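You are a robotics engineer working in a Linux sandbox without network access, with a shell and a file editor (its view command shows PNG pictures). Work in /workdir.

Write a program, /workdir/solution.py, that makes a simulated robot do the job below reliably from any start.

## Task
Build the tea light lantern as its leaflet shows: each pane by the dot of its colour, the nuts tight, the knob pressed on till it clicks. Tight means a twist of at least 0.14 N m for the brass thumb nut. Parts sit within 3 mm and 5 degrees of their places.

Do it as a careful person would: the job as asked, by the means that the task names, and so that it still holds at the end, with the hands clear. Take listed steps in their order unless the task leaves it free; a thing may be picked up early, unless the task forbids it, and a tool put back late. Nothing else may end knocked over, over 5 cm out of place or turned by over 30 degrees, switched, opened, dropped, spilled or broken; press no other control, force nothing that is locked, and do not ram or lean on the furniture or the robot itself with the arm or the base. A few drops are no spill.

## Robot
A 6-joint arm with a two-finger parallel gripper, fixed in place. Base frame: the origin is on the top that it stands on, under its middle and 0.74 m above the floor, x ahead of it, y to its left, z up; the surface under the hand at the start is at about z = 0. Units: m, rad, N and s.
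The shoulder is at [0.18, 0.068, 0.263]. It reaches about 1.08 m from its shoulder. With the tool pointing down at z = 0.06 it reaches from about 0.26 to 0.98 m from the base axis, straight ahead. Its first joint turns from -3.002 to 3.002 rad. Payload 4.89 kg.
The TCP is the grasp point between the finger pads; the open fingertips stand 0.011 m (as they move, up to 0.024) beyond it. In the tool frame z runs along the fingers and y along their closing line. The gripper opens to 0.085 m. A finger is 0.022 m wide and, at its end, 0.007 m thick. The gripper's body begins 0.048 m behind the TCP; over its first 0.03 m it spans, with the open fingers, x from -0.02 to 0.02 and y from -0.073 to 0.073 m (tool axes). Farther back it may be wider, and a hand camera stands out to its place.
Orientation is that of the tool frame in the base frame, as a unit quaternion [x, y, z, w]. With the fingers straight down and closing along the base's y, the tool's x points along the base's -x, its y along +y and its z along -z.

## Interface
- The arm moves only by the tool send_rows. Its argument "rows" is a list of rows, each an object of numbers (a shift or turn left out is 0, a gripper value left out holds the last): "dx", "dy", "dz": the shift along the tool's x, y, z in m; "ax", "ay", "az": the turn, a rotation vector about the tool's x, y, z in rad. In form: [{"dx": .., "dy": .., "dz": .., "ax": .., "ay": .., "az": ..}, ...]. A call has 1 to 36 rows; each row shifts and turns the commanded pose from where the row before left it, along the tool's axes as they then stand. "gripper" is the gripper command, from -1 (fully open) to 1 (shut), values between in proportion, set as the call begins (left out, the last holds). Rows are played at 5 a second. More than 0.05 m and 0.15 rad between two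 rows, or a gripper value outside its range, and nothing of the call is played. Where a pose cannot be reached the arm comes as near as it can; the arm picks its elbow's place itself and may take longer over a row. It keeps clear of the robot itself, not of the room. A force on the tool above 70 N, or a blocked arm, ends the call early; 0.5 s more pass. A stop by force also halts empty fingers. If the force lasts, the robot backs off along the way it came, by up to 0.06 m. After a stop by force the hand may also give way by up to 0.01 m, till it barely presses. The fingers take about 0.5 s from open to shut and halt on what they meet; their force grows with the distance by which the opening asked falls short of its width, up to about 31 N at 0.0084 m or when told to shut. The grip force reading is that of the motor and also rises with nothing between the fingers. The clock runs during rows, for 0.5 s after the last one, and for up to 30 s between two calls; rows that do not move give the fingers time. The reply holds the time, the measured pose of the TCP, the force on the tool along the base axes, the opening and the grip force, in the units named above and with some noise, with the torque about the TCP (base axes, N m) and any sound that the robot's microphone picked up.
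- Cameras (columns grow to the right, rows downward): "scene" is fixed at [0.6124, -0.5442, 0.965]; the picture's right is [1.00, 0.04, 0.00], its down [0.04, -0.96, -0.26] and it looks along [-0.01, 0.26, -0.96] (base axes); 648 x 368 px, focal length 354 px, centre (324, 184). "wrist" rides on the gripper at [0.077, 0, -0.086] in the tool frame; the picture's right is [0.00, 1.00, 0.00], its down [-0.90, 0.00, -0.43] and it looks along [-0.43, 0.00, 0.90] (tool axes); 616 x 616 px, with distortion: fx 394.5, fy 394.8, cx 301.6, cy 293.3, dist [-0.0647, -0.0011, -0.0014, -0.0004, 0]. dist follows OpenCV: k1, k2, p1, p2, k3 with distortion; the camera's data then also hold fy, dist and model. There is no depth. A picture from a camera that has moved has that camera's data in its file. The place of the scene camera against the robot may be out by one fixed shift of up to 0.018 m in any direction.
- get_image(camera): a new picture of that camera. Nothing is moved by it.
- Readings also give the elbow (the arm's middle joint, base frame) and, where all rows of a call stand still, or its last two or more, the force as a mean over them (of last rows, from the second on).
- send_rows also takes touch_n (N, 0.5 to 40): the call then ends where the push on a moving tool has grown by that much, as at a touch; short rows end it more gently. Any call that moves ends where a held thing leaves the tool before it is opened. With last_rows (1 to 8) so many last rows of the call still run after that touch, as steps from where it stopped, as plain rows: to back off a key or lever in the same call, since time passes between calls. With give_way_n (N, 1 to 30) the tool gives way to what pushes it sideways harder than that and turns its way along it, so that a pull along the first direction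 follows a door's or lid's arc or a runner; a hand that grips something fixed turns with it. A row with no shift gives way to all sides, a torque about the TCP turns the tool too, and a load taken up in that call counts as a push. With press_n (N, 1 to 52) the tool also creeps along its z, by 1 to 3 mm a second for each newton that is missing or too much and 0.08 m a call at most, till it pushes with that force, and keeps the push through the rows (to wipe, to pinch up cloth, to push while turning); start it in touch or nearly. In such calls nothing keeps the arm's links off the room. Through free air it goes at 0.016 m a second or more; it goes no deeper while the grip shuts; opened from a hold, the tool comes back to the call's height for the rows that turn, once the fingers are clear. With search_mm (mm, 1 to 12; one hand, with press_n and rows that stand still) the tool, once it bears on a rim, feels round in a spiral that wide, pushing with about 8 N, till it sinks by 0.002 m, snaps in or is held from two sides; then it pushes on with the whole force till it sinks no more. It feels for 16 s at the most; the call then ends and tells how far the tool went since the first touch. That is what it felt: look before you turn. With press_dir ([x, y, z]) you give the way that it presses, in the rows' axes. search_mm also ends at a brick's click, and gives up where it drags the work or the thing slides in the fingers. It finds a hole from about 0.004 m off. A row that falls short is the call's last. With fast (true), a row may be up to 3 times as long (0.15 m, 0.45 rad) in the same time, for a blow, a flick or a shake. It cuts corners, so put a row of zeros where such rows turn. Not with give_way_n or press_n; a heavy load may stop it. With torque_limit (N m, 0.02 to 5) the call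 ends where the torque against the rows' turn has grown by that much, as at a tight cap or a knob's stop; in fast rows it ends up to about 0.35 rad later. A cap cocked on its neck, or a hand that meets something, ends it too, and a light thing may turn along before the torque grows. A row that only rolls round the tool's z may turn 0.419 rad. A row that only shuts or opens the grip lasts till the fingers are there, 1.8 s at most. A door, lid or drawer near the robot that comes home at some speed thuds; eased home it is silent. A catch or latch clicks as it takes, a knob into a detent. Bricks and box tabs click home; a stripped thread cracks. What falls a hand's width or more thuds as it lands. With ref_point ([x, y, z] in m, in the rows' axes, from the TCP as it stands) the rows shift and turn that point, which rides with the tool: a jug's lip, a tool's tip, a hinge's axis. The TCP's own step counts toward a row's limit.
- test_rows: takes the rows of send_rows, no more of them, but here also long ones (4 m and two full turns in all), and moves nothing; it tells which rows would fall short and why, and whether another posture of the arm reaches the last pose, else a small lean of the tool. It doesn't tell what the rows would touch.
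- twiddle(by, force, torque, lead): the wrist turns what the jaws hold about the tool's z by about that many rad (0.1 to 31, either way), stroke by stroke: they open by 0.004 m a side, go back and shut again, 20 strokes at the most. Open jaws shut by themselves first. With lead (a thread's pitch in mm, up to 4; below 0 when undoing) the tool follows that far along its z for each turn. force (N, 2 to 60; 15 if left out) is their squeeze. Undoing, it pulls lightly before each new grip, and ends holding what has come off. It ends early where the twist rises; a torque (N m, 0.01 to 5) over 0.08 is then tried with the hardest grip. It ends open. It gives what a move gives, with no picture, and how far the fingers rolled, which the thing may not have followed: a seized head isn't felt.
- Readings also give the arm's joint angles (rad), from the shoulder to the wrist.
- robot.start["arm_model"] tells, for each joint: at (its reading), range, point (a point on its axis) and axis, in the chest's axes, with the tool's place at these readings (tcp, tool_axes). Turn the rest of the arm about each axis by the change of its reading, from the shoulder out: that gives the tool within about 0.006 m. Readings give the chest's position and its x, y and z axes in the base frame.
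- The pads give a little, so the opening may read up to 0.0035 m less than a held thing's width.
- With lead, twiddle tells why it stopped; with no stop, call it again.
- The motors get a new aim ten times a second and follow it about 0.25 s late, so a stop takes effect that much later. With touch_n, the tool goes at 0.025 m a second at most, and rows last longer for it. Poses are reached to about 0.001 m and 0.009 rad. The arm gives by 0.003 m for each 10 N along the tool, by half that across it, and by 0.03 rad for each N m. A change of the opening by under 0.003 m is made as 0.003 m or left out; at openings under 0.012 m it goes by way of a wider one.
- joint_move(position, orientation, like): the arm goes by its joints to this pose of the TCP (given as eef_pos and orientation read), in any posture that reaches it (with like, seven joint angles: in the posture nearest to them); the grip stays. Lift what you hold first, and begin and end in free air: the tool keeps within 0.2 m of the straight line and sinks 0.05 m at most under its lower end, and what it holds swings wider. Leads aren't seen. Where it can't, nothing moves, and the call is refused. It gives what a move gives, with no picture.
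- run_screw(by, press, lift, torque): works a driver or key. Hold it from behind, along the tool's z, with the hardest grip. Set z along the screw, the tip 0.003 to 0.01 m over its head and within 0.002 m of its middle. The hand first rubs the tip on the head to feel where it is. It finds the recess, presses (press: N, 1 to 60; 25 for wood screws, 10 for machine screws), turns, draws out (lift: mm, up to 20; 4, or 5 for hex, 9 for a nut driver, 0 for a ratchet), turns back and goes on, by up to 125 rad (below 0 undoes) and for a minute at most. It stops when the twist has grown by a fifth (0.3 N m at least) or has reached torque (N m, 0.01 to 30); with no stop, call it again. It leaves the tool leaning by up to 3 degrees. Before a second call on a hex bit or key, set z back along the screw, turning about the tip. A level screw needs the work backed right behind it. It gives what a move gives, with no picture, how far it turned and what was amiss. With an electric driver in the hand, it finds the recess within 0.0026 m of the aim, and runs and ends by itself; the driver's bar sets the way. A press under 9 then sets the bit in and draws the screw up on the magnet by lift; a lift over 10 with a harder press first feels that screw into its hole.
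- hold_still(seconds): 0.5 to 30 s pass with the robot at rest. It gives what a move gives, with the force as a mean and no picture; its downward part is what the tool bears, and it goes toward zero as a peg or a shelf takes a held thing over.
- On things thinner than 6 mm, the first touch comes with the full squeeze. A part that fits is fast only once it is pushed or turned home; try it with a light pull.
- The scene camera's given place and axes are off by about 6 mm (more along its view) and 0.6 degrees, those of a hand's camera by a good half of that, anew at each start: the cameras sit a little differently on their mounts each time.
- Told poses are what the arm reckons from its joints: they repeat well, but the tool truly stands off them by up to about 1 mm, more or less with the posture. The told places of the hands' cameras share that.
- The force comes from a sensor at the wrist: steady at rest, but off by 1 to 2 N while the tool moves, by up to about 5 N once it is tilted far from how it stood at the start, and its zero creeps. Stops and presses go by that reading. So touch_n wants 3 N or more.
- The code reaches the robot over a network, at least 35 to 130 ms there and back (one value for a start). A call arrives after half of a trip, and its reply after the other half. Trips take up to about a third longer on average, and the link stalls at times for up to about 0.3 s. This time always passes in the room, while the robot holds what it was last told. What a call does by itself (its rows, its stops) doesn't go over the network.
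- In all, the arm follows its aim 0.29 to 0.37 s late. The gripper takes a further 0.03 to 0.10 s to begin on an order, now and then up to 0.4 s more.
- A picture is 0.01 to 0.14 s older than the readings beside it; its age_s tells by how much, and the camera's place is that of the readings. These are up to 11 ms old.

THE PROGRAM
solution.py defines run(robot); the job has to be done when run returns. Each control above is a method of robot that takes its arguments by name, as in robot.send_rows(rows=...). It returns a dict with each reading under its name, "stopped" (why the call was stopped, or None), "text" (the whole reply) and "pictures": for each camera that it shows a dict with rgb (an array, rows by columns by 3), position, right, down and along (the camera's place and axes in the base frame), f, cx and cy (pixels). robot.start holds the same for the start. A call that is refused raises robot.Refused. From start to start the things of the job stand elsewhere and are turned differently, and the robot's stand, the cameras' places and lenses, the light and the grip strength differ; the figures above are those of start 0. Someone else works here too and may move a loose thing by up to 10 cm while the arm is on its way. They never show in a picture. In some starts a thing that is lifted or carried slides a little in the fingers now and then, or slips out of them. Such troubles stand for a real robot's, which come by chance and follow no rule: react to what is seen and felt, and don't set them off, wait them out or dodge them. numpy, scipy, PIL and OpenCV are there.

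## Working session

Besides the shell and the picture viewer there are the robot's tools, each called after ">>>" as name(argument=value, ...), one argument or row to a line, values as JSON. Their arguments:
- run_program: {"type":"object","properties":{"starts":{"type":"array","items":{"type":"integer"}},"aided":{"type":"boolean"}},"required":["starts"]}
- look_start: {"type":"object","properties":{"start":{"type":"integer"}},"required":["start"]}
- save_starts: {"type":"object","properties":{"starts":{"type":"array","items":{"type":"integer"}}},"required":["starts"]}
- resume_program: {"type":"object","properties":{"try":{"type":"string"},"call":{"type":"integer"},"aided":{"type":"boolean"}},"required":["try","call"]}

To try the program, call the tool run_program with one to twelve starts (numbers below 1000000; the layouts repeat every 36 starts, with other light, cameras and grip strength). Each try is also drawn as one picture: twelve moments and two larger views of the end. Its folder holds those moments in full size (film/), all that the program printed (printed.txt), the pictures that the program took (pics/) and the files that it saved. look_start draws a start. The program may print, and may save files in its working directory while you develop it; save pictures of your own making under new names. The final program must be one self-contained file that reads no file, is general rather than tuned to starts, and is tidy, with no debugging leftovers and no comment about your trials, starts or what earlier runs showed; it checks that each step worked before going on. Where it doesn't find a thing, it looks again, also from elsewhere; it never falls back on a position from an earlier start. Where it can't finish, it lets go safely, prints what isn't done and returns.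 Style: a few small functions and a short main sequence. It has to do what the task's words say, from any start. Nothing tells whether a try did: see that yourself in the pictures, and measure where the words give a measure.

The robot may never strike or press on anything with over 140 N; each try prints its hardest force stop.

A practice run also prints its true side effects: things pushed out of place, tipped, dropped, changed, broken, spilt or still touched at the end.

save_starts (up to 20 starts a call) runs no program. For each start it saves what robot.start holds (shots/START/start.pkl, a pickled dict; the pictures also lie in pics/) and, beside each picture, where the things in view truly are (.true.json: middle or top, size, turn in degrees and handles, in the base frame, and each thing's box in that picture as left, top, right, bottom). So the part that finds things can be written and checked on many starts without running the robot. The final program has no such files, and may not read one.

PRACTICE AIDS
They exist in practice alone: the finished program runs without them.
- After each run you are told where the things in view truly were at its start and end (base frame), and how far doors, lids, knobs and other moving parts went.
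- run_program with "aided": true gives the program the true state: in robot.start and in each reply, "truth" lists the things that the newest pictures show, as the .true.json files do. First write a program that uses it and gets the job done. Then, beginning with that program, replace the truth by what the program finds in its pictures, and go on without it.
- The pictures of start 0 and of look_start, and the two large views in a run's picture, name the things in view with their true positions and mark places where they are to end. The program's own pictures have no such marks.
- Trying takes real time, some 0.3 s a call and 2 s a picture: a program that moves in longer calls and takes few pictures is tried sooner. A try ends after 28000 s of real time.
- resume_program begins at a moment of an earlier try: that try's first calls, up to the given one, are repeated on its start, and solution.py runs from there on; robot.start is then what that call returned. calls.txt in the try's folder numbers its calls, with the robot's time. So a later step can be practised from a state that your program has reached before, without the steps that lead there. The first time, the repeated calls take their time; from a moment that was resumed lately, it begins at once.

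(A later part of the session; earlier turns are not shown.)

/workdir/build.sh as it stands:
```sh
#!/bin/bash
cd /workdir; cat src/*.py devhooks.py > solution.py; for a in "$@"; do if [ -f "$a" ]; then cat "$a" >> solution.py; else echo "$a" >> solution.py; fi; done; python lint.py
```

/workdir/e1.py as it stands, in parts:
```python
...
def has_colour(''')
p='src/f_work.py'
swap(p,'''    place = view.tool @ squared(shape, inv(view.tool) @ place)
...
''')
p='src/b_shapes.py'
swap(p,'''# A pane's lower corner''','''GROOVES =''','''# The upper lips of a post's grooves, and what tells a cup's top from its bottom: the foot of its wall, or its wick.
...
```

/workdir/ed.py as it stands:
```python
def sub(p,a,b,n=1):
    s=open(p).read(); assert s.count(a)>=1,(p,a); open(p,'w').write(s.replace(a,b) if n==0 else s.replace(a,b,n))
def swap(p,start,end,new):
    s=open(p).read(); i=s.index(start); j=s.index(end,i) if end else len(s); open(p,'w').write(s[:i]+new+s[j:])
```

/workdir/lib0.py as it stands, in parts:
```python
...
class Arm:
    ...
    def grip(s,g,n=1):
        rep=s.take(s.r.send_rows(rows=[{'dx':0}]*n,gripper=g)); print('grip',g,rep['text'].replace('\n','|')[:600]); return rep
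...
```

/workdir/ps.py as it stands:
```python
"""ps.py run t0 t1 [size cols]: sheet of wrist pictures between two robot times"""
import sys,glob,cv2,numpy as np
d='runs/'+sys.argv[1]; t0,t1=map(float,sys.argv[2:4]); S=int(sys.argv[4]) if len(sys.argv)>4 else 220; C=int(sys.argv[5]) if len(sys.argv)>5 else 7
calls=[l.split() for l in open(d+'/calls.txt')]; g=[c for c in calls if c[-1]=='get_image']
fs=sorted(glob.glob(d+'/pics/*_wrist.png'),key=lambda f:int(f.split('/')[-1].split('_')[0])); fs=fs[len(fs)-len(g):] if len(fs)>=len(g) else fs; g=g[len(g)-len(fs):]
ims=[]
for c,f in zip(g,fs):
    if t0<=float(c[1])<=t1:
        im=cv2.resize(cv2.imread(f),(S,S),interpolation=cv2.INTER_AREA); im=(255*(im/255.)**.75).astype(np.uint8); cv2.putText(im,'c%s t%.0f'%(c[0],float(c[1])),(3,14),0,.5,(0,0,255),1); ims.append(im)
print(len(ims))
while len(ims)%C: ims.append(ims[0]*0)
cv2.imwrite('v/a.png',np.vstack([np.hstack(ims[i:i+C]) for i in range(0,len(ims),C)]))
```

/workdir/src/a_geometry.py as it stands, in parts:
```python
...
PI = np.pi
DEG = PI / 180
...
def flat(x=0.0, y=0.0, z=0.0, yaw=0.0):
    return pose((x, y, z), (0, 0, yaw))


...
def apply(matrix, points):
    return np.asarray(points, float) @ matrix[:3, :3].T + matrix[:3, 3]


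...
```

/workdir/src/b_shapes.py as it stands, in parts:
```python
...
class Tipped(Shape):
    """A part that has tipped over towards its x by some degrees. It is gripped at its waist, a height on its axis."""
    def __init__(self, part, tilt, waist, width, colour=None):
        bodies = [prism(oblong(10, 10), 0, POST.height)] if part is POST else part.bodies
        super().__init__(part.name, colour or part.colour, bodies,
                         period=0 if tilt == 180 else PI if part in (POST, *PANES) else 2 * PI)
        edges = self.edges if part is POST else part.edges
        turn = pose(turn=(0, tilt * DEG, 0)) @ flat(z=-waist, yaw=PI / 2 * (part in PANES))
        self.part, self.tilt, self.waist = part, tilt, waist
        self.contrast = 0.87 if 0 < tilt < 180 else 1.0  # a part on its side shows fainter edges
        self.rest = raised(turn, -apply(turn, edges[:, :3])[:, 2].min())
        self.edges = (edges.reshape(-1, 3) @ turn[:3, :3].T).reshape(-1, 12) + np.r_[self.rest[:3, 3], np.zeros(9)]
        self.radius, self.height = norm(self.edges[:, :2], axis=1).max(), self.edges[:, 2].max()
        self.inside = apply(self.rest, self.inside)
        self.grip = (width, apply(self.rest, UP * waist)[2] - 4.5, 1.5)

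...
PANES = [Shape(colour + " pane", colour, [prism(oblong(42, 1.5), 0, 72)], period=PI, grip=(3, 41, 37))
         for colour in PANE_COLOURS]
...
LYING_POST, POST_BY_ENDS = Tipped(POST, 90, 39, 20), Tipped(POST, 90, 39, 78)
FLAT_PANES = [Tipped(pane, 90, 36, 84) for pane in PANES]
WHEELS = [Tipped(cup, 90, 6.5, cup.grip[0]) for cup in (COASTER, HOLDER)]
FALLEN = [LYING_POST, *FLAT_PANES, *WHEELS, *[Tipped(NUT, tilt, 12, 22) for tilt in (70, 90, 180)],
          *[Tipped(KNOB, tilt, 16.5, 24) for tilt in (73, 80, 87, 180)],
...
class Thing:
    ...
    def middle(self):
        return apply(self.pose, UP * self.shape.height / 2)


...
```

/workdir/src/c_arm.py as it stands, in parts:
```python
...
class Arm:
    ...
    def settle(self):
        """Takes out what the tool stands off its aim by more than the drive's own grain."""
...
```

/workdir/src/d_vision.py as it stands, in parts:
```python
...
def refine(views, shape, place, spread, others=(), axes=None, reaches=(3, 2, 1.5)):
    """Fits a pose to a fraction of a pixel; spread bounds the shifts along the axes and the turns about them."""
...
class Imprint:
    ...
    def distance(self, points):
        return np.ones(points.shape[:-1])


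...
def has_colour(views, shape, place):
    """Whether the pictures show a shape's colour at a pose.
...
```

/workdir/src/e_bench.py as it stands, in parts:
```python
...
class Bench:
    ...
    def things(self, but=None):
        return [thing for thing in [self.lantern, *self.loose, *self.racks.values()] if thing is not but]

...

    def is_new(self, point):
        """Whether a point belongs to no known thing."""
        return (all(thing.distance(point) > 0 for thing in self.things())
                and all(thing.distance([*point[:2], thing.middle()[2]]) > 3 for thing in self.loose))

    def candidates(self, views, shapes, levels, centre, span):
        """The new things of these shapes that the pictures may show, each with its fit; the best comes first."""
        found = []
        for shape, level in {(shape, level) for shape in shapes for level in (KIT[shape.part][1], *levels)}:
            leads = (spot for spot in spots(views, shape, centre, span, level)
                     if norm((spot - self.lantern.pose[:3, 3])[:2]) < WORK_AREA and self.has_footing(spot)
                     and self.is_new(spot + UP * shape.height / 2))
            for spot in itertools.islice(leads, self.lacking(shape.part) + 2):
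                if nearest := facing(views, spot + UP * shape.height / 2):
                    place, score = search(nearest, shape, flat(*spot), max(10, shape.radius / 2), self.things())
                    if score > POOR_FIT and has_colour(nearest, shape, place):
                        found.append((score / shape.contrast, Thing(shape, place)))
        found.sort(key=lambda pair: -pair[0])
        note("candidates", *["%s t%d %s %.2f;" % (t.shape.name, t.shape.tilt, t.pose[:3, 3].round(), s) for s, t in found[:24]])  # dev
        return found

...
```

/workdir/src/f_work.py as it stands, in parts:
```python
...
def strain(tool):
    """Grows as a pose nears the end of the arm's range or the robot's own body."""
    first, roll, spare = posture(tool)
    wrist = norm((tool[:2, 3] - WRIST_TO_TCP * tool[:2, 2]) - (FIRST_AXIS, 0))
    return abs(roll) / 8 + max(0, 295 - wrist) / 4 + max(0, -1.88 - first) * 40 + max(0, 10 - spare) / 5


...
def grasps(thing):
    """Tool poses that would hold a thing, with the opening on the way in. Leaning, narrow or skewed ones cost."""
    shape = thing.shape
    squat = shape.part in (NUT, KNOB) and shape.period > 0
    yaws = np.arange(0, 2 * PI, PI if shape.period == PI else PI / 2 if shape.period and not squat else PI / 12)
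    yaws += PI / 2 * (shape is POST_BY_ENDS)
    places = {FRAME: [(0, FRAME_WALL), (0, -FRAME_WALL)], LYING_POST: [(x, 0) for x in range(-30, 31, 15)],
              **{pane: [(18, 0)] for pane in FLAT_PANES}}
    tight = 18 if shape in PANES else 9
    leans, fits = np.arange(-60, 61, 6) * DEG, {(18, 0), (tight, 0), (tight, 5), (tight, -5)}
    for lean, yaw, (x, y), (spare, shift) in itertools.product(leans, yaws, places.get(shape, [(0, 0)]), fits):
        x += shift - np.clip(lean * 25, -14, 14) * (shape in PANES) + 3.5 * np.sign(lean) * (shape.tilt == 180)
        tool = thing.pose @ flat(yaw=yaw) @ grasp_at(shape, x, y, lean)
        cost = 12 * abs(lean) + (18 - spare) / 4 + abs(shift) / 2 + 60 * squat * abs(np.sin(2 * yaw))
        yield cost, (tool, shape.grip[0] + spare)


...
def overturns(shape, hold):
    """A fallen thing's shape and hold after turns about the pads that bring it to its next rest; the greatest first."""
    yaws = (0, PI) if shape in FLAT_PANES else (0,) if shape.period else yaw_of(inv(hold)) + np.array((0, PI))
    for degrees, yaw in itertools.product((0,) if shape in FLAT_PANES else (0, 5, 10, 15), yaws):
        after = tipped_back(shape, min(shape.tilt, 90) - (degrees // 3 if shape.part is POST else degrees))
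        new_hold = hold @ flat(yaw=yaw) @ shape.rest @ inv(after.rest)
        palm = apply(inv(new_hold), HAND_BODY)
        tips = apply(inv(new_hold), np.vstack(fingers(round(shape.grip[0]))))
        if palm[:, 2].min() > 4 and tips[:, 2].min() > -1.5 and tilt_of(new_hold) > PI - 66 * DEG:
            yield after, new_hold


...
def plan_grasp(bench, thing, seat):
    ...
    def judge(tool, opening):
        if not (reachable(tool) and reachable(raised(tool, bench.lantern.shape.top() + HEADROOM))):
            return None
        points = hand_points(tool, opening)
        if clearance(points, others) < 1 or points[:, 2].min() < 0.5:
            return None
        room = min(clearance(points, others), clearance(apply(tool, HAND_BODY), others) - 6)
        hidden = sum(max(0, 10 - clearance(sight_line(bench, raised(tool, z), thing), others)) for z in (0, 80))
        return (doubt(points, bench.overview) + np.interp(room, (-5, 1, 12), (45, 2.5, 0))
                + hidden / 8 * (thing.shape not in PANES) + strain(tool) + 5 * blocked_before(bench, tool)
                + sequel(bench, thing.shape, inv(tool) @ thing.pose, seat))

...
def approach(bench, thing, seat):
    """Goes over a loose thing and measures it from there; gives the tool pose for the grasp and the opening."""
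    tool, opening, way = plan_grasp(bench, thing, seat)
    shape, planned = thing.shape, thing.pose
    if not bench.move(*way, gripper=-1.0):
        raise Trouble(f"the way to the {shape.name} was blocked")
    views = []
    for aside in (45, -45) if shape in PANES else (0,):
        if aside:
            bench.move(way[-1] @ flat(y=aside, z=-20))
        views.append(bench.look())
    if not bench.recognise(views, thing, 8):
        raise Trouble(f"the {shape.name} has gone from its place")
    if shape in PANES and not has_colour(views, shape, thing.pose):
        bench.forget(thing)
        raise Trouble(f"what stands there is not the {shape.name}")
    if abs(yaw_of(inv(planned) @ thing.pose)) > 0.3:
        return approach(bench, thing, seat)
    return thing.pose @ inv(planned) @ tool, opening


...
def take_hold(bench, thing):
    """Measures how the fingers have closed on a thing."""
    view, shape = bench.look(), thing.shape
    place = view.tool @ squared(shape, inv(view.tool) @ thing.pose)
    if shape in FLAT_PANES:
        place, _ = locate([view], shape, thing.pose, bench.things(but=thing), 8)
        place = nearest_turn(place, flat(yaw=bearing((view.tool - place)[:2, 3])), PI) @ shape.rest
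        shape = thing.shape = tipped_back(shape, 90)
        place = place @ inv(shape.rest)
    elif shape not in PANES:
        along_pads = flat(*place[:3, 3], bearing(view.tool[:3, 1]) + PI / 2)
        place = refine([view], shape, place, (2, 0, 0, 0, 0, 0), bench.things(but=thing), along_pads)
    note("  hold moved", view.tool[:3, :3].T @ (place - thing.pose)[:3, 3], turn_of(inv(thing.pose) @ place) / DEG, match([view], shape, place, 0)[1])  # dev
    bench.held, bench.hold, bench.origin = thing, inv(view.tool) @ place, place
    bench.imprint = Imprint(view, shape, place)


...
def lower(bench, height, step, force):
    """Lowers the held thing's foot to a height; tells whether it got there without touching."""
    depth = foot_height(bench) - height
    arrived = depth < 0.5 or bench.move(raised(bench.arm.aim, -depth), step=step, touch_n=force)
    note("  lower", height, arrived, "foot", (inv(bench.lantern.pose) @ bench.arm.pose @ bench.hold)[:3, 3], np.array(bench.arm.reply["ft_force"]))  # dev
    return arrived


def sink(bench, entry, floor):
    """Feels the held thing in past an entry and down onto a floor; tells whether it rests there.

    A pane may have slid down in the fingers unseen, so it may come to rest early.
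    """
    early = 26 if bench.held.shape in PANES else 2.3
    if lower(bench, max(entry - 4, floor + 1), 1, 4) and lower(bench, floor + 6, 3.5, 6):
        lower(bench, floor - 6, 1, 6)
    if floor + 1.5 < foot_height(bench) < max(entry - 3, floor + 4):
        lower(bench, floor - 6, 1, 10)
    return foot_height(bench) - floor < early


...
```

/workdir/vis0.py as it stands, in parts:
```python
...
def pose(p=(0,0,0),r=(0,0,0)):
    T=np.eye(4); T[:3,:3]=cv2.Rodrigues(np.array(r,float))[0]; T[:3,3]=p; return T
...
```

View /workdir/v/a.png

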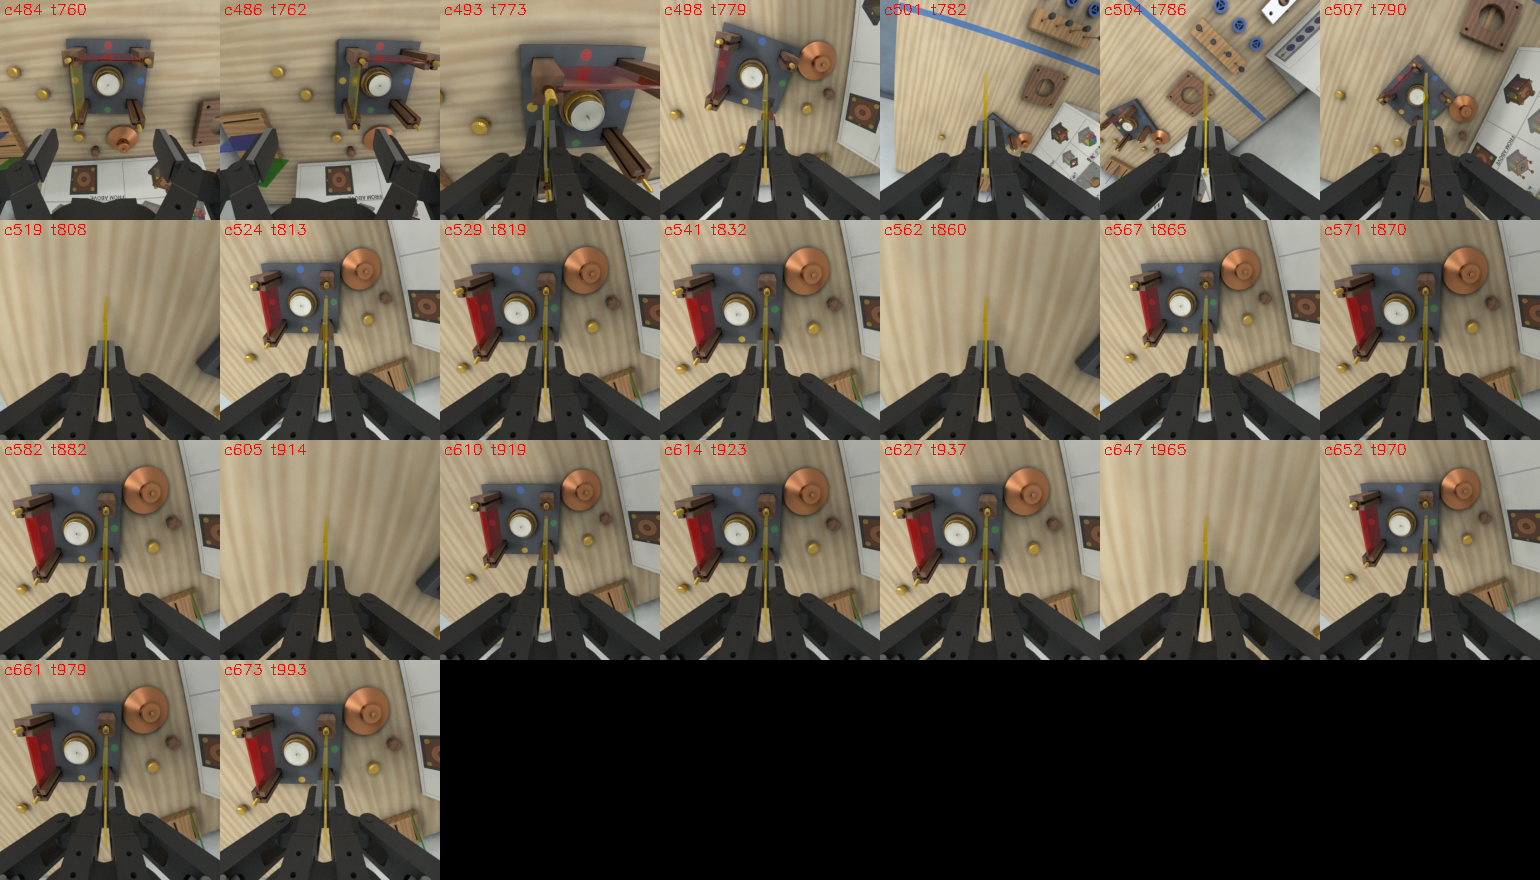

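```bash
cd /workdir && grep -n "PANES" src/d_vision.py src/e_bench.py; python ps.py 055_start144 125 290 200 8; cp v/a.png v/b.png; python ps.py 055_start148 88 520 200 8
```

```text
src/d_vision.py:285:    size = shape.radius / 2.5 * (0.3 if shape in (*PANES, LYING_POST) else 0.5)
src/d_vision.py:312:    if shape in PANES:
src/d_vision.py:316:    place = refine(views, shape, place, (3, 3, 0, 0.03 * (shape in PANES), 0, 0.1 * bool(shape.period)), others)
src/d_vision.py:393:    if shape not in PANES:
src/e_bench.py:6:KIT = {FRAME: (1, 12), COWL: (1, 0), POST: (4, 0), **{pane: (1, 6) for pane in PANES},
src/e_bench.py:40:        if thing.shape in PANES and abs(place[2, 3] - KIT[thing.shape][1]) < 3:
src/e_bench.py:277:            racks = [rack for rack in self.racks.values() if shape in PANES]
22
32
```

View /workdir/v/a.png

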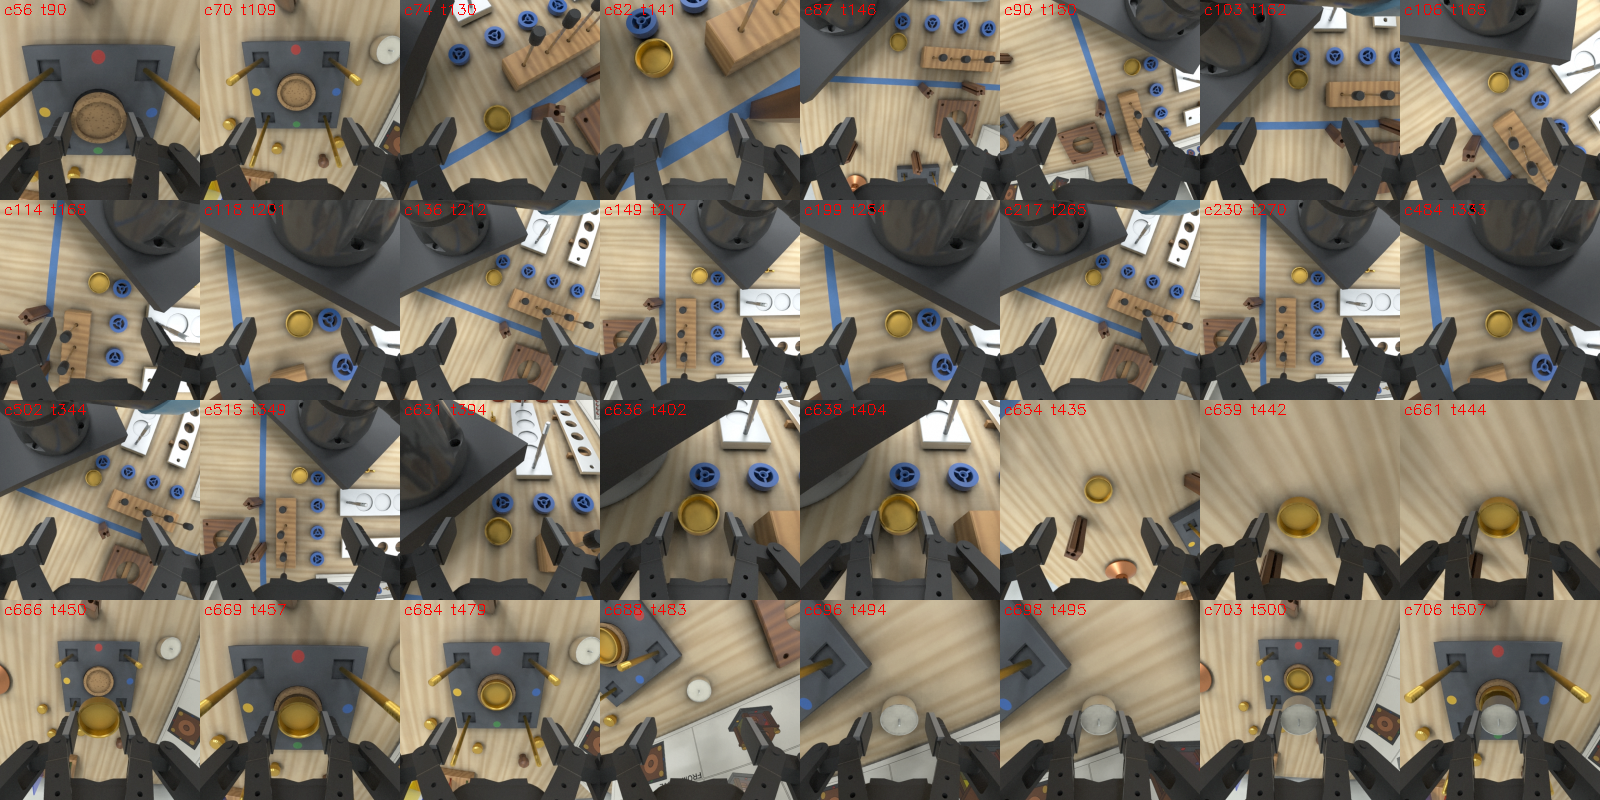

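View /workdir/v/b.png

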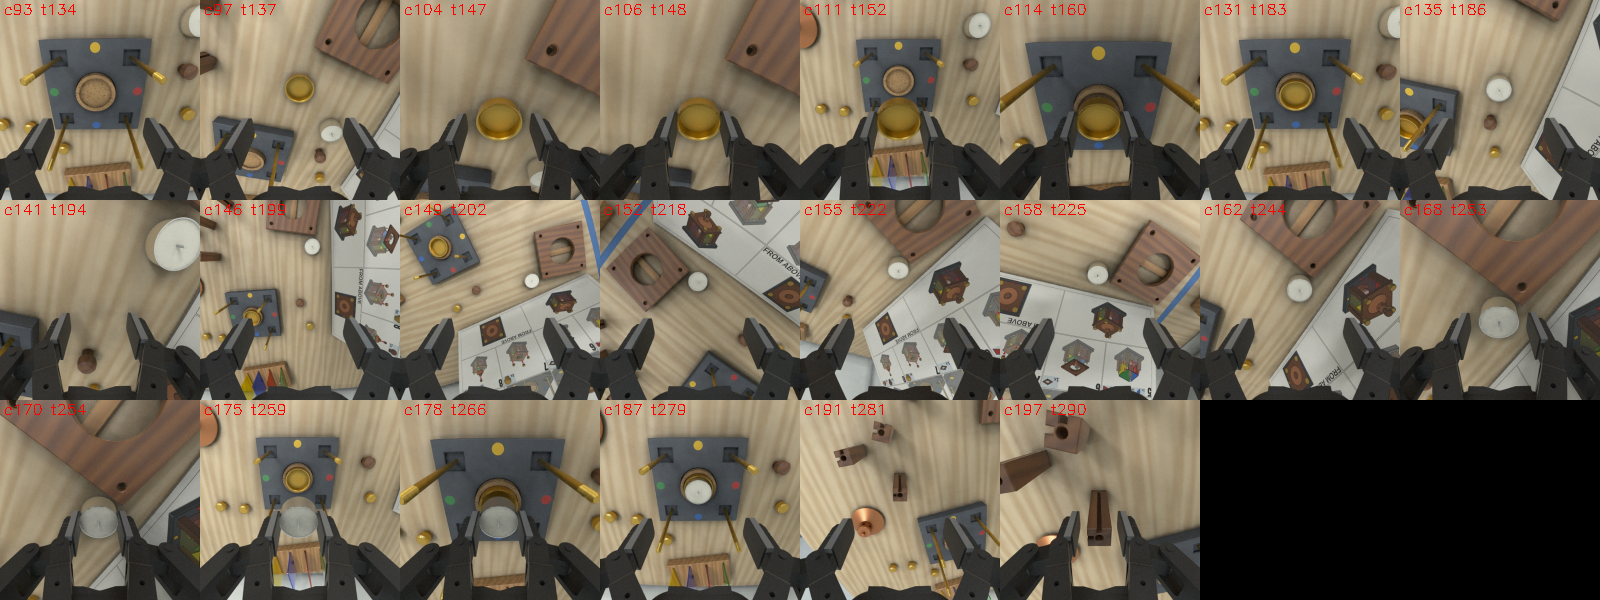

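```bash
cd /workdir && python - <<'E'
calls=[l.split() for l in open('runs/055_start144/calls.txt')]
p=0;out=[]
for c in calls:
    t=float(c[1])
    if c[-1]!='test_rows' and (int(c[0])>495 or 105<int(c[0])<185): out.append(('\n%s I'%c[0] if c[-1]=='get_image' else '%s%.1f'%('' if c[-1]=='send_rows' else c[-1][0],t-p)))
    p=t
print(' '.join(out).replace('\n','|'))
E
```

```text
|106 I 1.6 2.5 |111 I 1.4 6.0 |114 I 1.4 1.0 0.9 1.0 2.8 1.7 1.2 1.3 1.2 1.4 1.0 2.8 2.2 1.2 1.6 |131 I 2.6 |135 I 1.3 0.9 3.4 1.0 1.5 |141 I 1.3 1.1 2.0 |146 I 3.0 |149 I 4.4 |152 I 3.8 |155 I 3.0 |158 I 3.3 |162 I 1.3 0.9 3.4 0.9 1.6 |168 I 1.2 |170 I 1.8 2.9 |175 I 1.4 5.6 |178 I 1.4 1.0 2.6 0.9 2.7 1.2 1.4 1.4 |498 I 2.5 |502 I 1.5 0.9 3.2 1.0 1.9 |508 I 1.2 |510 I 1.7 2.4 |515 I 1.2 1.8 |518 I 1.2 1.0 1.7 1.8 2.3 1.9 1.2 2.4 t63.7 t60.2 t23.2 1.0 1.3 1.4 |533 I 3.2 |537 I 1.3 0.9 3.2 2.0 |542 I 1.3 |544 I 1.7 3.4 |549 I 1.3 2.3 |552 I 1.3 1.7 1.8 2.4 1.7 1.2 2.3 t63.3 t63.3 t23.3 1.0 1.4 1.3 |566 I 2.1 |570 I 1.5 0.9 3.2 2.0 |575 I 1.3 |577 I 1.6 2.7 |582 I 1.3 2.3 |585 I 1.3 0.9 1.8 1.4 2.4 1.8 1.2 2.4 t62.9 t61.9 t22.5 1.0 1.3 1.4 |600 I 3.7 |604 I 1.5 0.9 3.2 1.1 2.0 |610 I 1.2 |612 I 1.6 2.6 |617 I 1.4 2.3 |620 I 1.3 1.8 2.0 2.3 1.9 1.2 2.4 t61.9 t59.8 t23.6 0.9 1.4 1.4 |634 I 2.8 |638 I 1.4 1.0 2.8 2.5 |643 I 1.3 |645 I 1.6 3.0 |650 I 1.5 2.7 |653 I 1.5 2.5 2.2 1.2 1.4 1.3 |660 I 2.3 |664 I 1.3 0.9 3.0 1.0 2.1 1.0 |671 I 1.2 |673 I 1.7 2.5 |678 I 1.3 1.8 |681 I 1.3 2.5 2.3 1.2 1.3 1.4 1.6 2.4 3.1 2.4 1.1 1.6 |695 I 1.0
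```

```bash
cd /workdir && python - <<'E'
import glob
for d in sorted(glob.glob('runs/055_start*')):
    calls=[l.split() for l in open(d+'/calls.txt')]
    t=[float(c[1]) for c in calls]
    print(d[-3:],calls[-1][0],' '.join('%.1f'%(b-a) for a,b in zip(t[-9:-1],t[-8:])))
E
cat > solution.py <<'E'
def run(robot):
    print(robot.start["text"][-600:])
E
```

```text
141 861 1.0 2.9 2.3 2.2 1.2 1.5 0.0 0.9
142 805 0.8 3.0 2.3 2.3 1.2 1.5 0.1 1.1
143 749 0.0 1.5 2.9 2.3 1.0 1.5 0.0 1.0
144 696 0.0 2.4 3.1 2.4 1.1 1.6 0.1 1.0
145 681 1.9 2.9 2.3 2.3 1.1 1.5 0.0 1.0
146 698 1.9 0.9 3.1 2.4 1.1 1.5 0.2 1.0
147 793 1.6 3.0 2.4 2.4 1.2 1.6 0.1 1.1
148 1300 1.0 1.0 3.0 2.4 1.2 1.6 0.1 1.1
149 738 1.0 1.0 2.8 2.4 1.2 1.6 0.0 1.0
150 926 0.2 1.5 3.2 2.3 1.2 1.5 0.1 1.0
151 744 3.3 1.0 2.6 3.6 1.2 1.4 1.4 1.5
158 857 3.8 3.2 2.4 2.4 1.2 1.6 0.1 1.1
```

>>> resume_program(
  try="055_start144",
  call=693,
)

```text
start 144: the program ran to its end; ended at 1529 s after 0 calls; force stops 1, the hardest at 70 N; side effects: none; picture: runs/056_start144/film.png
truly, at the start (base frame, m): slate lantern base middle [0.609, -0.309, 0.056], turned 137.0 degrees; cork coaster middle [0.335, -0.056, 0.007], turned 75.0 degrees; tea light holder middle [0.534, -0.153, 0.007], turned 152.0 degrees; white tea light middle [0.633, -0.145, 0.014], turned -136.0 degrees; grooved post middle [0.375, -0.122, 0.039], turned 179.0 degrees; grooved post middle [0.37, -0.192, 0.039], turned -74.0 degrees; grooved post middle [0.342, -0.24, 0.039], turned -51.0 degrees; grooved post middle [0.427, -0.25, 0.039], turned -60.0 degrees; red pane middle [0.805, -0.458, 0.042], turned -35.0 degrees; yellow pane middle [0.758, -0.527, 0.042], turned -35.0 degrees; green pane middle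 [0.828, -0.425, 0.042], turned -35.0 degrees; blue pane middle [0.781, -0.494, 0.042], turned -35.0 degrees; top frame middle [0.504, -0.021, 0.017], turned -54.0 degrees; copper vent cowl middle [0.415, -0.372, 0.025], turned -25.0 degrees; brass thumb nut middle [0.539, -0.484, 0.009], turned 177.0 degrees; brass thumb nut middle [0.58, -0.45, 0.009], turned -155.0 degrees
truly, at the end (base frame, m): slate lantern base middle [0.607, -0.308, 0.056], turned 136.0 degrees; top frame middle [0.607, -0.309, 0.1], turned -44.0 degrees; copper vent cowl middle [0.608, -0.308, 0.123], turned -9.0 degrees; brass thumb nut middle [0.539, -0.31, 0.114], turned 175.0 degrees; brass thumb nut middle [0.609, -0.376, 0.114], turned 137.0 degrees; brass thumb nut middle [0.675, -0.306, 0.114], turned -107.0 degrees; brass thumb nut middle [0.606, -0.24, 0.114], turned -126.0 degrees; wooden knob middle [0.608, -0.308, 0.153], turned -41.0 degrees; pane rack middle [0.792, -0.478, 0.01], turned -35.0 degrees; lantern leaflet middle [0.744, 0.011, 0.133], turned -43.0 degrees; frame rest middle [0.504, -0.021, 0.006], turned -54.0 degrees
t: 1528.6
eef_pos: [0.6072, -0.308, 0.2542]
orientation: [-0.014, 1.0, -0.001, -0.001]
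ft_force: [-0.3, -0.1, -0.1]
ft_torque: [0.0, -0.05, 0.02]
finger_gap: 0.0
grasp_force: 32.4
joint angles: [-0.726, 0.377, 0.0, 1.618, 1.995, 1.573, -0.754]
elbow: [0.1821, -0.0991, 0.658]
joints allow a turn about the tool's z of: [3.665, -2.269]
chest position: [0.0001, 0.0, 0.2628]
chest axes: [[1.0, 0.0, 0.0], [0.0, 1.0, 0.0], [0.0, 0.0, 1.0]]
stops so far: 1, the hardest at 70 N
```

```bash
cd /workdir && cat > solution.py <<'E'
def run(robot):
    print([l for l in robot.start["text"].splitlines() if "stop" in l or "force" in l or "heard" in l])
E
python - <<'E'
calls=[l.split() for l in open('/workdir/runs/055_start144/calls.txt')]
p=0;out=[]
for c in calls:
    t=float(c[1])
    if c[-1]!='test_rows' and (184<int(c[0])<498 or 28<int(c[0])<106): out.append(('\n%s'%c[0] if c[-1]=='get_image' else '%s%.0f'%('' if c[-1]=='send_rows' else c[-1][0],10*(t-p))))
    p=t
print(' '.join(out).replace('\n','|c'))
E
```

```text
25 |c30 19 |c33 22 |c36 30 |c40 14 10 32 19 |c45 20 |c47 17 28 32 9 24 27 13 14 14 40 |c62 13 10 35 10 16 |c68 11 |c70 17 36 |c75 14 64 |c78 13 10 23 19 12 13 12 15 10 28 21 15 15 |c93 25 |c97 13 9 36 10 10 15 |c104 13 13 14 |c187 22 |c191 16 9 26 10 25 |c197 13 |c199 17 44 |c204 14 17 |c207 15 9 10 25 55 51 12 13 14 |c217 26 |c221 13 9 26 10 25 |c227 19 |c229 17 54 |c234 13 18 |c237 13 10 10 27 58 26 12 13 16 |c247 33 |c251 15 10 25 26 |c256 12 |c258 17 37 |c263 14 18 |c266 14 9 26 39 79 34 12 14 13 |c276 29 |c280 15 10 26 9 10 26 |c287 20 |c289 16 51 |c294 14 18 |c297 14 9 26 58 28 12 14 13 |c306 34 11 |c311 14 |c313 18 12 26 9 28 11 |c320 16 30 |c325 11 10 9 20 |c330 11 9 10 26 45 29 16 14 14 16 10 28 22 11 16 |c347 28 11 |c352 14 |c354 18 11 26 9 28 12 |c361 17 38 |c366 11 10 10 19 |c371 11 10 26 45 28 12 15 14 15 10 28 22 12 16 |c387 34 12 |c392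 15 |c394 18 12 25 28 10 11 |c401 16 30 |c406 11 10 19 |c410 11 28 46 26 12 13 16 14 9 28 22 12 14 |c425 26 11 |c430 14 |c432 18 11 26 10 9 28 11 |c440 17 38 |c445 11 10 10 9 20 |c451 11 10 9 26 46 26 12 13 16 14 10 28 24 12 15 |c468 40 |c472 13 10 34 9 18 9 |c479 13 |c481 16 32 |c486 14 18 |c489 14 10 30 11 29 11 14 14
```

>>> resume_program(
  try="055_start144",
  call=498,
)

```text
start 144: the program ran to its end; ended at 706 s after 0 calls; force stops 1, the hardest at 70 N; side effects: none; picture: runs/057_start144/film.png
truly, at the start (base frame, m): slate lantern base middle [0.609, -0.309, 0.056], turned 137.0 degrees; cork coaster middle [0.335, -0.056, 0.007], turned 75.0 degrees; tea light holder middle [0.534, -0.153, 0.007], turned 152.0 degrees; white tea light middle [0.633, -0.145, 0.014], turned -136.0 degrees; grooved post middle [0.375, -0.122, 0.039], turned 179.0 degrees; grooved post middle [0.37, -0.192, 0.039], turned -74.0 degrees; grooved post middle [0.342, -0.24, 0.039], turned -51.0 degrees; grooved post middle [0.427, -0.25, 0.039], turned -60.0 degrees; red pane middle [0.805, -0.458, 0.042], turned -35.0 degrees; yellow pane middle [0.758, -0.527, 0.042], turned -35.0 degrees; green pane middle [0.828, -0.425, 0.042], turned -35.0 degrees; blue pane middle [0.781, -0.494, 0.042], turned -35.0 degrees; top frame middle [0.504, -0.021, 0.017], turned -54.0 degrees; copper vent cowl middle [0.415, -0.372, 0.025], turned -25.0 degrees; brass thumb nut middle [0.539, -0.484, 0.009], turned 177.0 degrees; brass thumb nut middle [0.58, -0.45, 0.009], turned -155.0 degrees
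truly, at the end (base frame, m): slate lantern base middle [0.609, -0.309, 0.056], turned 137.0 degrees; cork coaster middle [0.609, -0.31, 0.023], turned 47.0 degrees; tea light holder middle [0.61, -0.309, 0.032], turned 139.0 degrees; white tea light middle [0.609, -0.31, 0.042], turned -161.0 degrees; grooved post middle [0.677, -0.307, 0.056], turned -42.0 degrees; grooved post middle [0.541, -0.311, 0.056], turned 137.0 degrees; grooved post middle [0.608, -0.242, 0.056], turned 47.0 degrees; red pane middle [0.643, -0.275, 0.057], turned -43.0 degrees; blue pane middle [0.644, -0.344, 0.057], turned 46.0 degrees; top frame middle [0.609, -0.31, 0.1], turned -43.0 degrees; copper vent cowl middle [0.415, -0.372, 0.025], turned -25.0 degrees; brass thumb nut middle [0.539, -0.484, 0.009], turned 177.0 degrees; brass thumb nut middle [0.58, -0.45, 0.009], turned -155.0 degrees; brass thumb nut middle [0.657, -0.447, 0.009], turned -71.0 degrees; brass thumb nut middle [0.756, -0.226, 0.009], turned -92.0 degrees; wooden knob middle [0.682, -0.191, 0.013], turned -42.0 degrees
[]
```

```bash
cd /workdir && sed -n '207,214p;266,273p' runs/055_start144/calls.txt | tr '\n' ';'; cat > solution.py <<'E'
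def run(robot):
    print([l for l in robot.start["text"].splitlines() if not l.startswith(("chest","elbow","joint"))])
E
```

```text
207 300.8 s get_image;208 302.3 s send_rows;209 303.2 s send_rows;210 304.2 s send_rows;211 306.7 s send_rows;212 312.2 s send_rows;213 317.3 s send_rows;214 318.5 s send_rows;266 385.5 s get_image;267 386.9 s send_rows;268 387.8 s send_rows;269 390.4 s send_rows;270 394.3 s send_rows;271 402.2 s send_rows;272 405.6 s send_rows;273 406.8 s send_rows;
```

>>> resume_program(
  try="055_start144",
  call=213,
)

```text
start 144: the program ran to its end; ended at 317 s after 0 calls; force stops 1, the hardest at 70 N; side effects: ln post3 is still touched; picture: runs/058_start144/film.png
truly, at the start (base frame, m): slate lantern base middle [0.609, -0.309, 0.056], turned 137.0 degrees; cork coaster middle [0.335, -0.056, 0.007], turned 75.0 degrees; tea light holder middle [0.534, -0.153, 0.007], turned 152.0 degrees; white tea light middle [0.633, -0.145, 0.014], turned -136.0 degrees; grooved post middle [0.375, -0.122, 0.039], turned 179.0 degrees; grooved post middle [0.37, -0.192, 0.039], turned -74.0 degrees; grooved post middle [0.342, -0.24, 0.039], turned -51.0 degrees; grooved post middle [0.427, -0.25, 0.039], turned -60.0 degrees; red pane middle [0.805, -0.458, 0.042], turned -35.0 degrees; yellow pane middle [0.758, -0.527, 0.042], turned -35.0 degrees; green pane middle [0.828, -0.425, 0.042], turned -35.0 degrees; blue pane middle [0.781, -0.494, 0.042], turned -35.0 degrees; top frame middle [0.504, -0.021, 0.017], turned -54.0 degrees; copper vent cowl middle [0.415, -0.372, 0.025], turned -25.0 degrees; brass thumb nut middle [0.539, -0.484, 0.009], turned 177.0 degrees; brass thumb nut middle [0.58,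 -0.45, 0.009], turned -155.0 degrees
truly, at the end (base frame, m): slate lantern base middle [0.609, -0.309, 0.056], turned 136.0 degrees; cork coaster middle [0.61, -0.309, 0.023], turned 46.0 degrees; tea light holder middle [0.61, -0.309, 0.032], turned 138.0 degrees; white tea light middle [0.61, -0.309, 0.042], turned -161.0 degrees; grooved post middle [0.342, -0.24, 0.039], turned -51.0 degrees; grooved post middle [0.608, -0.241, 0.056], turned 46.0 degrees; red pane middle [0.805, -0.458, 0.042], turned -35.0 degrees; green pane middle [0.828, -0.425, 0.042], turned -35.0 degrees; blue pane middle [0.781, -0.494, 0.042], turned -35.0 degrees; top frame middle [0.504, -0.021, 0.017], turned -54.0 degrees; copper vent cowl middle [0.415, -0.372, 0.025], turned -25.0 degrees; brass thumb nut middle [0.539, -0.484, 0.009], turned 177.0 degrees; brass thumb nut middle [0.58, -0.45, 0.009], turned -155.0 degrees; brass thumb nut middle [0.657, -0.447, 0.009], turned -71.0 degrees; wooden knob middle [0.682, -0.191, 0.013], turned -42.0 degrees; frame rest middle [0.504, -0.021, 0.006], turned -54.0 degrees
['t: 317.3', 'eef_pos: [0.6082, -0.2417, 0.0907]', 'orientation: [-0.393, 0.92, 0.001, 0.0]', 'ft_force: [-0.1, 0.1, 0.4]', 'ft_torque: [-0.01, -0.04, 0.02]', 'finger_gap: 0.0201', 'grasp_force: 23.7', 'stops so far: 1, the hardest at 70 N', "stopped in row 22: the force on the tool changed by as much as was asked; the commanded pose now lies on the row's line, as far along as the tool got"]
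```

>>> resume_program(
  try="055_start144",
  call=212,
)

```text
start 144: the program ran to its end; ended at 312 s after 0 calls; force stops 1, the hardest at 70 N; side effects: ln post3 is still touched; picture: runs/059_start144/film.png
truly, at the start (base frame, m): slate lantern base middle [0.609, -0.309, 0.056], turned 137.0 degrees; cork coaster middle [0.335, -0.056, 0.007], turned 75.0 degrees; tea light holder middle [0.534, -0.153, 0.007], turned 152.0 degrees; white tea light middle [0.633, -0.145, 0.014], turned -136.0 degrees; grooved post middle [0.375, -0.122, 0.039], turned 179.0 degrees; grooved post middle [0.37, -0.192, 0.039], turned -74.0 degrees; grooved post middle [0.342, -0.24, 0.039], turned -51.0 degrees; grooved post middle [0.427, -0.25, 0.039], turned -60.0 degrees; red pane middle [0.805, -0.458, 0.042], turned -35.0 degrees; yellow pane middle [0.758, -0.527, 0.042], turned -35.0 degrees; green pane middle [0.828, -0.425, 0.042], turned -35.0 degrees; blue pane middle [0.781, -0.494, 0.042], turned -35.0 degrees; top frame middle [0.504, -0.021, 0.017], turned -54.0 degrees; copper vent cowl middle [0.415, -0.372, 0.025], turned -25.0 degrees; brass thumb nut middle [0.539, -0.484, 0.009], turned 177.0 degrees; brass thumb nut middle [0.58, -0.45, 0.009], turned -155.0 degrees
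truly, at the end (base frame, m): slate lantern base middle [0.609, -0.309, 0.056], turned 136.0 degrees; cork coaster middle [0.61, -0.309, 0.023], turned 46.0 degrees; tea light holder middle [0.61, -0.309, 0.032], turned 138.0 degrees; white tea light middle [0.61, -0.309, 0.042], turned -161.0 degrees; grooved post middle [0.342, -0.24, 0.039], turned -51.0 degrees; grooved post middle [0.608, -0.241, 0.073], turned 46.0 degrees; red pane middle [0.805, -0.458, 0.042], turned -35.0 degrees; green pane middle [0.828, -0.425, 0.042], turned -35.0 degrees; blue pane middle [0.781, -0.494, 0.042], turned -35.0 degrees; top frame middle [0.504, -0.021, 0.017], turned -54.0 degrees; copper vent cowl middle [0.415, -0.372, 0.025], turned -25.0 degrees; brass thumb nut middle [0.539, -0.484, 0.009], turned 177.0 degrees; brass thumb nut middle [0.58, -0.45, 0.009], turned -155.0 degrees; brass thumb nut middle [0.657, -0.447, 0.009], turned -71.0 degrees; brass thumb nut middle [0.756, -0.226, 0.009], turned -92.0 degrees; frame rest middle [0.504, -0.021, 0.006], turned -54.0 degrees
['t: 312.2', 'eef_pos: [0.6081, -0.2417, 0.1073]', 'orientation: [-0.393, 0.92, 0.0, 0.001]', 'ft_force: [-0.5, 0.2, -0.7]', 'ft_torque: [-0.01, -0.03, 0.02]', 'finger_gap: 0.0201', 'grasp_force: 23.7', 'stops so far: 1, the hardest at 70 N', "stopped in row 25: the force on the tool changed by as much as was asked; the commanded pose now lies on the row's line, as far along as the tool got"]
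```

```bash
cd /workdir && sed -n 275,345p src/d_vision.py
```

```text
        bare = cv2.morphologyEx(np.uint8(bare), operation, cv2.getStructuringElement(cv2.MORPH_ELLIPSE, (size, size)))
    return bare


def spots(views, shape, centre, span, level):
    """Yields the likeliest places for a shape, going by its colour alone."""
    steps = np.arange(-span - shape.radius, span + shape.radius, 2.5)
    grid = np.dstack([*np.meshgrid(centre[0] + steps, centre[1] + steps), np.full((len(steps),) * 2, level)])
    heights = {max(shape.height * 0.9, shape.height - 9), shape.height * 0.45}
    filled = np.prod([colour_share(views, shape.colour, grid + UP * z)[0] for z in heights], axis=0)
    size = shape.radius / 2.5 * (0.3 if shape in (*PANES, LYING_POST) else 0.5)
    peaks = cv2.GaussianBlur(filled, (0, 0), size) - cv2.GaussianBlur(filled, (0, 0), size * 2)
    while peaks.max() > 0.025:
        peak = grid[np.unravel_index(peaks.argmax(), peaks.shape)]
        near = norm(grid - peak, axis=2) < shape.radius * 1.3
        spot = np.average(grid[near], 0, np.maximum(peaks[near] - 0.5 * peaks.max(), 0))
        peaks[norm(grid - spot, axis=2) < shape.radius * 1.5] = 0
        yield spot


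def facing(views, point, most=3):
    """The pictures that show a point best."""
    showing = [view for view in views if view.shows(view.project(point + np.c_[oblong(8, 8), np.zeros(4)])).all()]
    return sorted(showing, key=lambda view: norm(view.pose[:3, 3] - point))[:most]


def search(views, shape, place, reach, others=()):
    """The best fit of a shape near a place, however it is turned, and how well it fits."""
    turns = np.arange(0, PI / 2 if shape is POST else shape.period, 3.5 / shape.radius) if shape.period else (0,)
    place, _ = match(views, shape, place, reach, turns, others)
    return locate(views, shape, place, others)


def locate(views, shape, place, others=(), reach=5):
    """The exact pose of a shape that stands about at a place, and how well it fits there. A pane leans in its slot."""
    turns = np.arange(-3, 4) / shape.radius if shape.period else (0,)
    trials = [place]
    if shape in PANES:
        slot = flat(*apply(place, 7 * UP), yaw_of(place)) @ pose(turn=(0, -np.arcsin(place[2, 0]), 0))
        trials = [slot @ pose(turn=(lean * DEG, 0, 0)) @ flat(z=-7) for lean in (-6, -3, 0, 3, 6)]
    place, _ = max((match(views, shape, trial, reach, turns, others) for trial in trials), key=lambda fit: fit[1])
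    place = refine(views, shape, place, (3, 3, 0, 0.03 * (shape in PANES), 0, 0.1 * bool(shape.period)), others)
    if shape is POST:
        place = grooves_turn(views, place, others)
    return match(views, shape, place, 0, others=others)


def locate_aslant(views, shape, place, others):
    """The pose of a shape that may have fallen with one side propped up, and how well it fits there."""
    trials, levels = [place], {max(0, place[2, 3] + rise) for rise in range(-21, 15, 7)}
    for turn in np.vstack([circle(degrees * DEG, count=6 + degrees // 4) for degrees in (7, 15, 24, 34, 45)]):
        trial = place @ pose(UP * shape.height / 2, (*turn, 0)) @ flat(z=-shape.height / 2)
        lowest = apply(trial, shape.edges[:, :3])[:, 2].min()
        trials += [raised(trial, level - lowest) for level in levels]
    turns = np.arange(-2, 3) * 5 * DEG if shape.period else (0,)
    fits = [match(views, shape, trial, 0.6 * shape.radius, turns, others) for trial in trials]
    spread = (3, 3, 4, 0.1, 0.1, 0.05 * bool(shape.period))
    places = [refine(views, shape, place, spread, others, reaches=(8, 6, 4, 3, 2))
              for place, _ in sorted(fits, key=lambda fit: -fit[1])[:3]]
    return max((match(views, shape, place, 0, others=others) for place in places), key=lambda fit: fit[1])


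def evidence(views, shape, place, others):
    """Grows with each edge of a shape that the pictures show at a pose, and falls with each that they do not."""
    edges = [(view, *view.edges(shape, place, others)) for view in views]
    return sum((view.agreement(*view.normals(apply(place, points), directions @ place[:3, :3].T)) - 0.3).sum()
               for view, points, directions in edges)


def right_way_up(views, thing, others):
    """A cup fills its place either way up; gives it the way that the pictures show."""
```

```bash
cd /workdir && echo "arrived: $(cat runs/0[234]*/log.txt 2>/dev/null | grep -c 'lower 23.00 True')"; grep "lower 23.00 False" runs/*/log.txt | sed 's/runs.//; s/.log.txt//; s/lower 23.00 False//' | tail -25
```

```text
arrived: 377
034_start76: 378    foot [-47.5 -48.2 44.0] [-0.60 0.10 -0.90]
034_start78: 398    foot [-48.8 47.4 49.9] [1.10 -0.80 -0.50]
034_start81: 379    foot [-47.6 -48.8 42.7] [-0.30 -0.20 0.40]
034_start82: 391    foot [47.9 -48.1 37.7] [0.70 0.10 -0.50]
034_start83: 238    foot [47.6 48.0 52.6] [-1.70 -2.50 -1.50]
041_start72: 501    foot [-48.0 -48.0 46.8] [-1.80 0.50 -0.90]
041_start72: 635    foot [48.3 -48.2 68.6] [-1.80 0.20 -0.90]
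041_start85: 285    foot [48.8 47.7 62.0] [0.40 0.40 -1.00]
041_start85: 423    foot [48.6 -48.0 74.5] [0.40 1.00 -1.00]
041_start87: 412    foot [-47.5 -48.0 39.6] [-1.30 -1.20 -0.10]
041_start90: 524    foot [47.9 47.9 43.3] [-0.80 -0.50 -1.00]
041_start90: 567    foot [-48.3 47.8 30.3] [-0.90 0.20 -0.40]
041_start92: 312    foot [-47.2 48.5 38.9] [0.80 0.10 -0.60]
041_start92: 411    foot [48.9 -48.1 36.0] [-1.20 -1.40 -0.90]
048_start106: 369    foot [47.7 -48.1 65.3] [0.30 0.20 -0.60]
048_start107: 314    foot [47.6 47.7 48.5] [-1.00 1.00 -1.60]
048_start108: 399    foot [47.7 47.8 44.2] [0.50 -0.80 -0.70]
048_start108: 535    foot [48.2 -47.8 72.7] [0.70 -0.60 -0.60]
048_start110: 398    foot [-48.4 -48.3 55.8] [0.10 -0.90 -0.30]
048_start110: 450    foot [48.5 -48.1 53.1] [0.60 0.10 -1.00]
048_start111: 326    foot [48.8 47.5 25.0] [0.30 -0.80 -0.20]
048_start112: 334    foot [47.7 47.8 47.2] [1.40 -0.20 -0.70]
048_start113: 379    foot [48.4 -48.1 57.3] [-0.60 -0.10 -1.00]
048_start115: 260    foot [48.4 47.5 49.8] [0.20 1.30 -0.10]
048_start122: 341    foot [-48.3 -47.7 36.5] [0.30 -0.70 -1.30]
```

```bash
cd /workdir && mkdir -p old/v54 && cp src/*.py old/v54/ && python - <<'E'
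from ed import *
b='src/b_shapes.py'; d='src/d_vision.py'; e='src/e_bench.py'; f='src/f_work.py'
sub(b,'''        turn = pose(turn=(0, tilt * DEG, 0)) @ flat(z=-waist, yaw=PI / 2 * (part in PANES))
''','''        upended = part in PANES and width == part.grip[0]
        turn = pose(turn=(0, tilt * DEG, 0)) @ flat(z=-waist, yaw=PI / 2 * (part in PANES and not upended))
''')
sub(b,'0.87 if 0 < tilt < 180 else 1.0','0.87 if 0 < tilt < 180 and not upended else 1.0')
sub(b,'''WHEELS = [Tipped''','''UPENDED_PANES = [Tipped(pane, 90, 36, 3) for pane in PANES]
STANDING_PANES = PANES + UPENDED_PANES
WHEELS = [Tipped''')
sub(b,'FALLEN = [LYING_POST, *FLAT_PANES, *WHEELS,','FALLEN = [LYING_POST, *FLAT_PANES, *UPENDED_PANES, *WHEELS,')
sub(d,'shape in (*PANES, LYING_POST)','shape in (*STANDING_PANES, LYING_POST)')
sub(d,'''    if shape in PANES:
        slot =''','''    if shape in STANDING_PANES:
        slot =''')
sub(d,'''    place = refine(views, shape, place, (3, 3, 0, 0.03 * (shape in PANES), 0, 0.1 * bool(shape.period)), others)
''','''    spread = (3, 3, 0, 0.03 * (shape in STANDING_PANES), 0, 0.1 * bool(shape.period))
    place = refine(views, shape, place, spread, others)
''')
sub(d,'''    if shape not in PANES:
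        return share''','''    if shape not in STANDING_PANES:
        return share''')
swap(e,'    def is_new(self, point):','    def candidates(','''    def is_new(self, point):
        """Whether a point belongs to no known thing. A built-in pane is so thin that it needs a margin."""
        panes = [part for part in self.lantern.shape.parts if part.shape in PANES]
        return (all(thing.distance(point) > 0 for thing in self.things())
                and all(thing.distance([*point[:2], thing.middle()[2]]) > 3 for thing in self.loose)
                and all(pane.distance(apply(inv(self.lantern.pose), point)) > 6 for pane in panes))

''')
sub(f,'tight = 18 if shape in PANES else 9','tight = 18 if shape in STANDING_PANES else 9')
sub(f,'yaws = (0, PI) if shape in FLAT_PANES else','yaws = (0, PI) if shape.part in PANES else')
sub(f,'itertools.product((0,) if shape in FLAT_PANES else','itertools.product((0,) if shape.part in PANES else')
sub(f,'(thing.shape not in PANES) + strain(tool) + 5 * blocked_before','(thing.shape not in STANDING_PANES) + strain(tool) + 15 * blocked_before')
sub(f,'for aside in (45, -45) if shape in PANES else','for aside in (45, -45) if shape in STANDING_PANES else')
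sub(f,'if shape in PANES and not has_colour(','if shape in STANDING_PANES and not has_colour(')
sub(f,'''    if shape in PANES:
        arm.settle()''','''    if shape in STANDING_PANES:
        arm.settle()''')
sub(f,'''    elif shape not in PANES:
        along_pads''','''    elif shape in UPENDED_PANES:
        place = place @ flat(yaw=PI * (place[:3, 0] @ view.tool[:3, 2] > 0)) @ shape.rest
        shape = thing.shape = shape.part
    elif shape not in PANES:
        along_pads''')
sub(f,'lower(bench, floor + 6, 3.5, 6)','lower(bench, floor + 6, 2, 6)')
E
./build.sh "DEV_STOP=0"
```

```text
unused []
```

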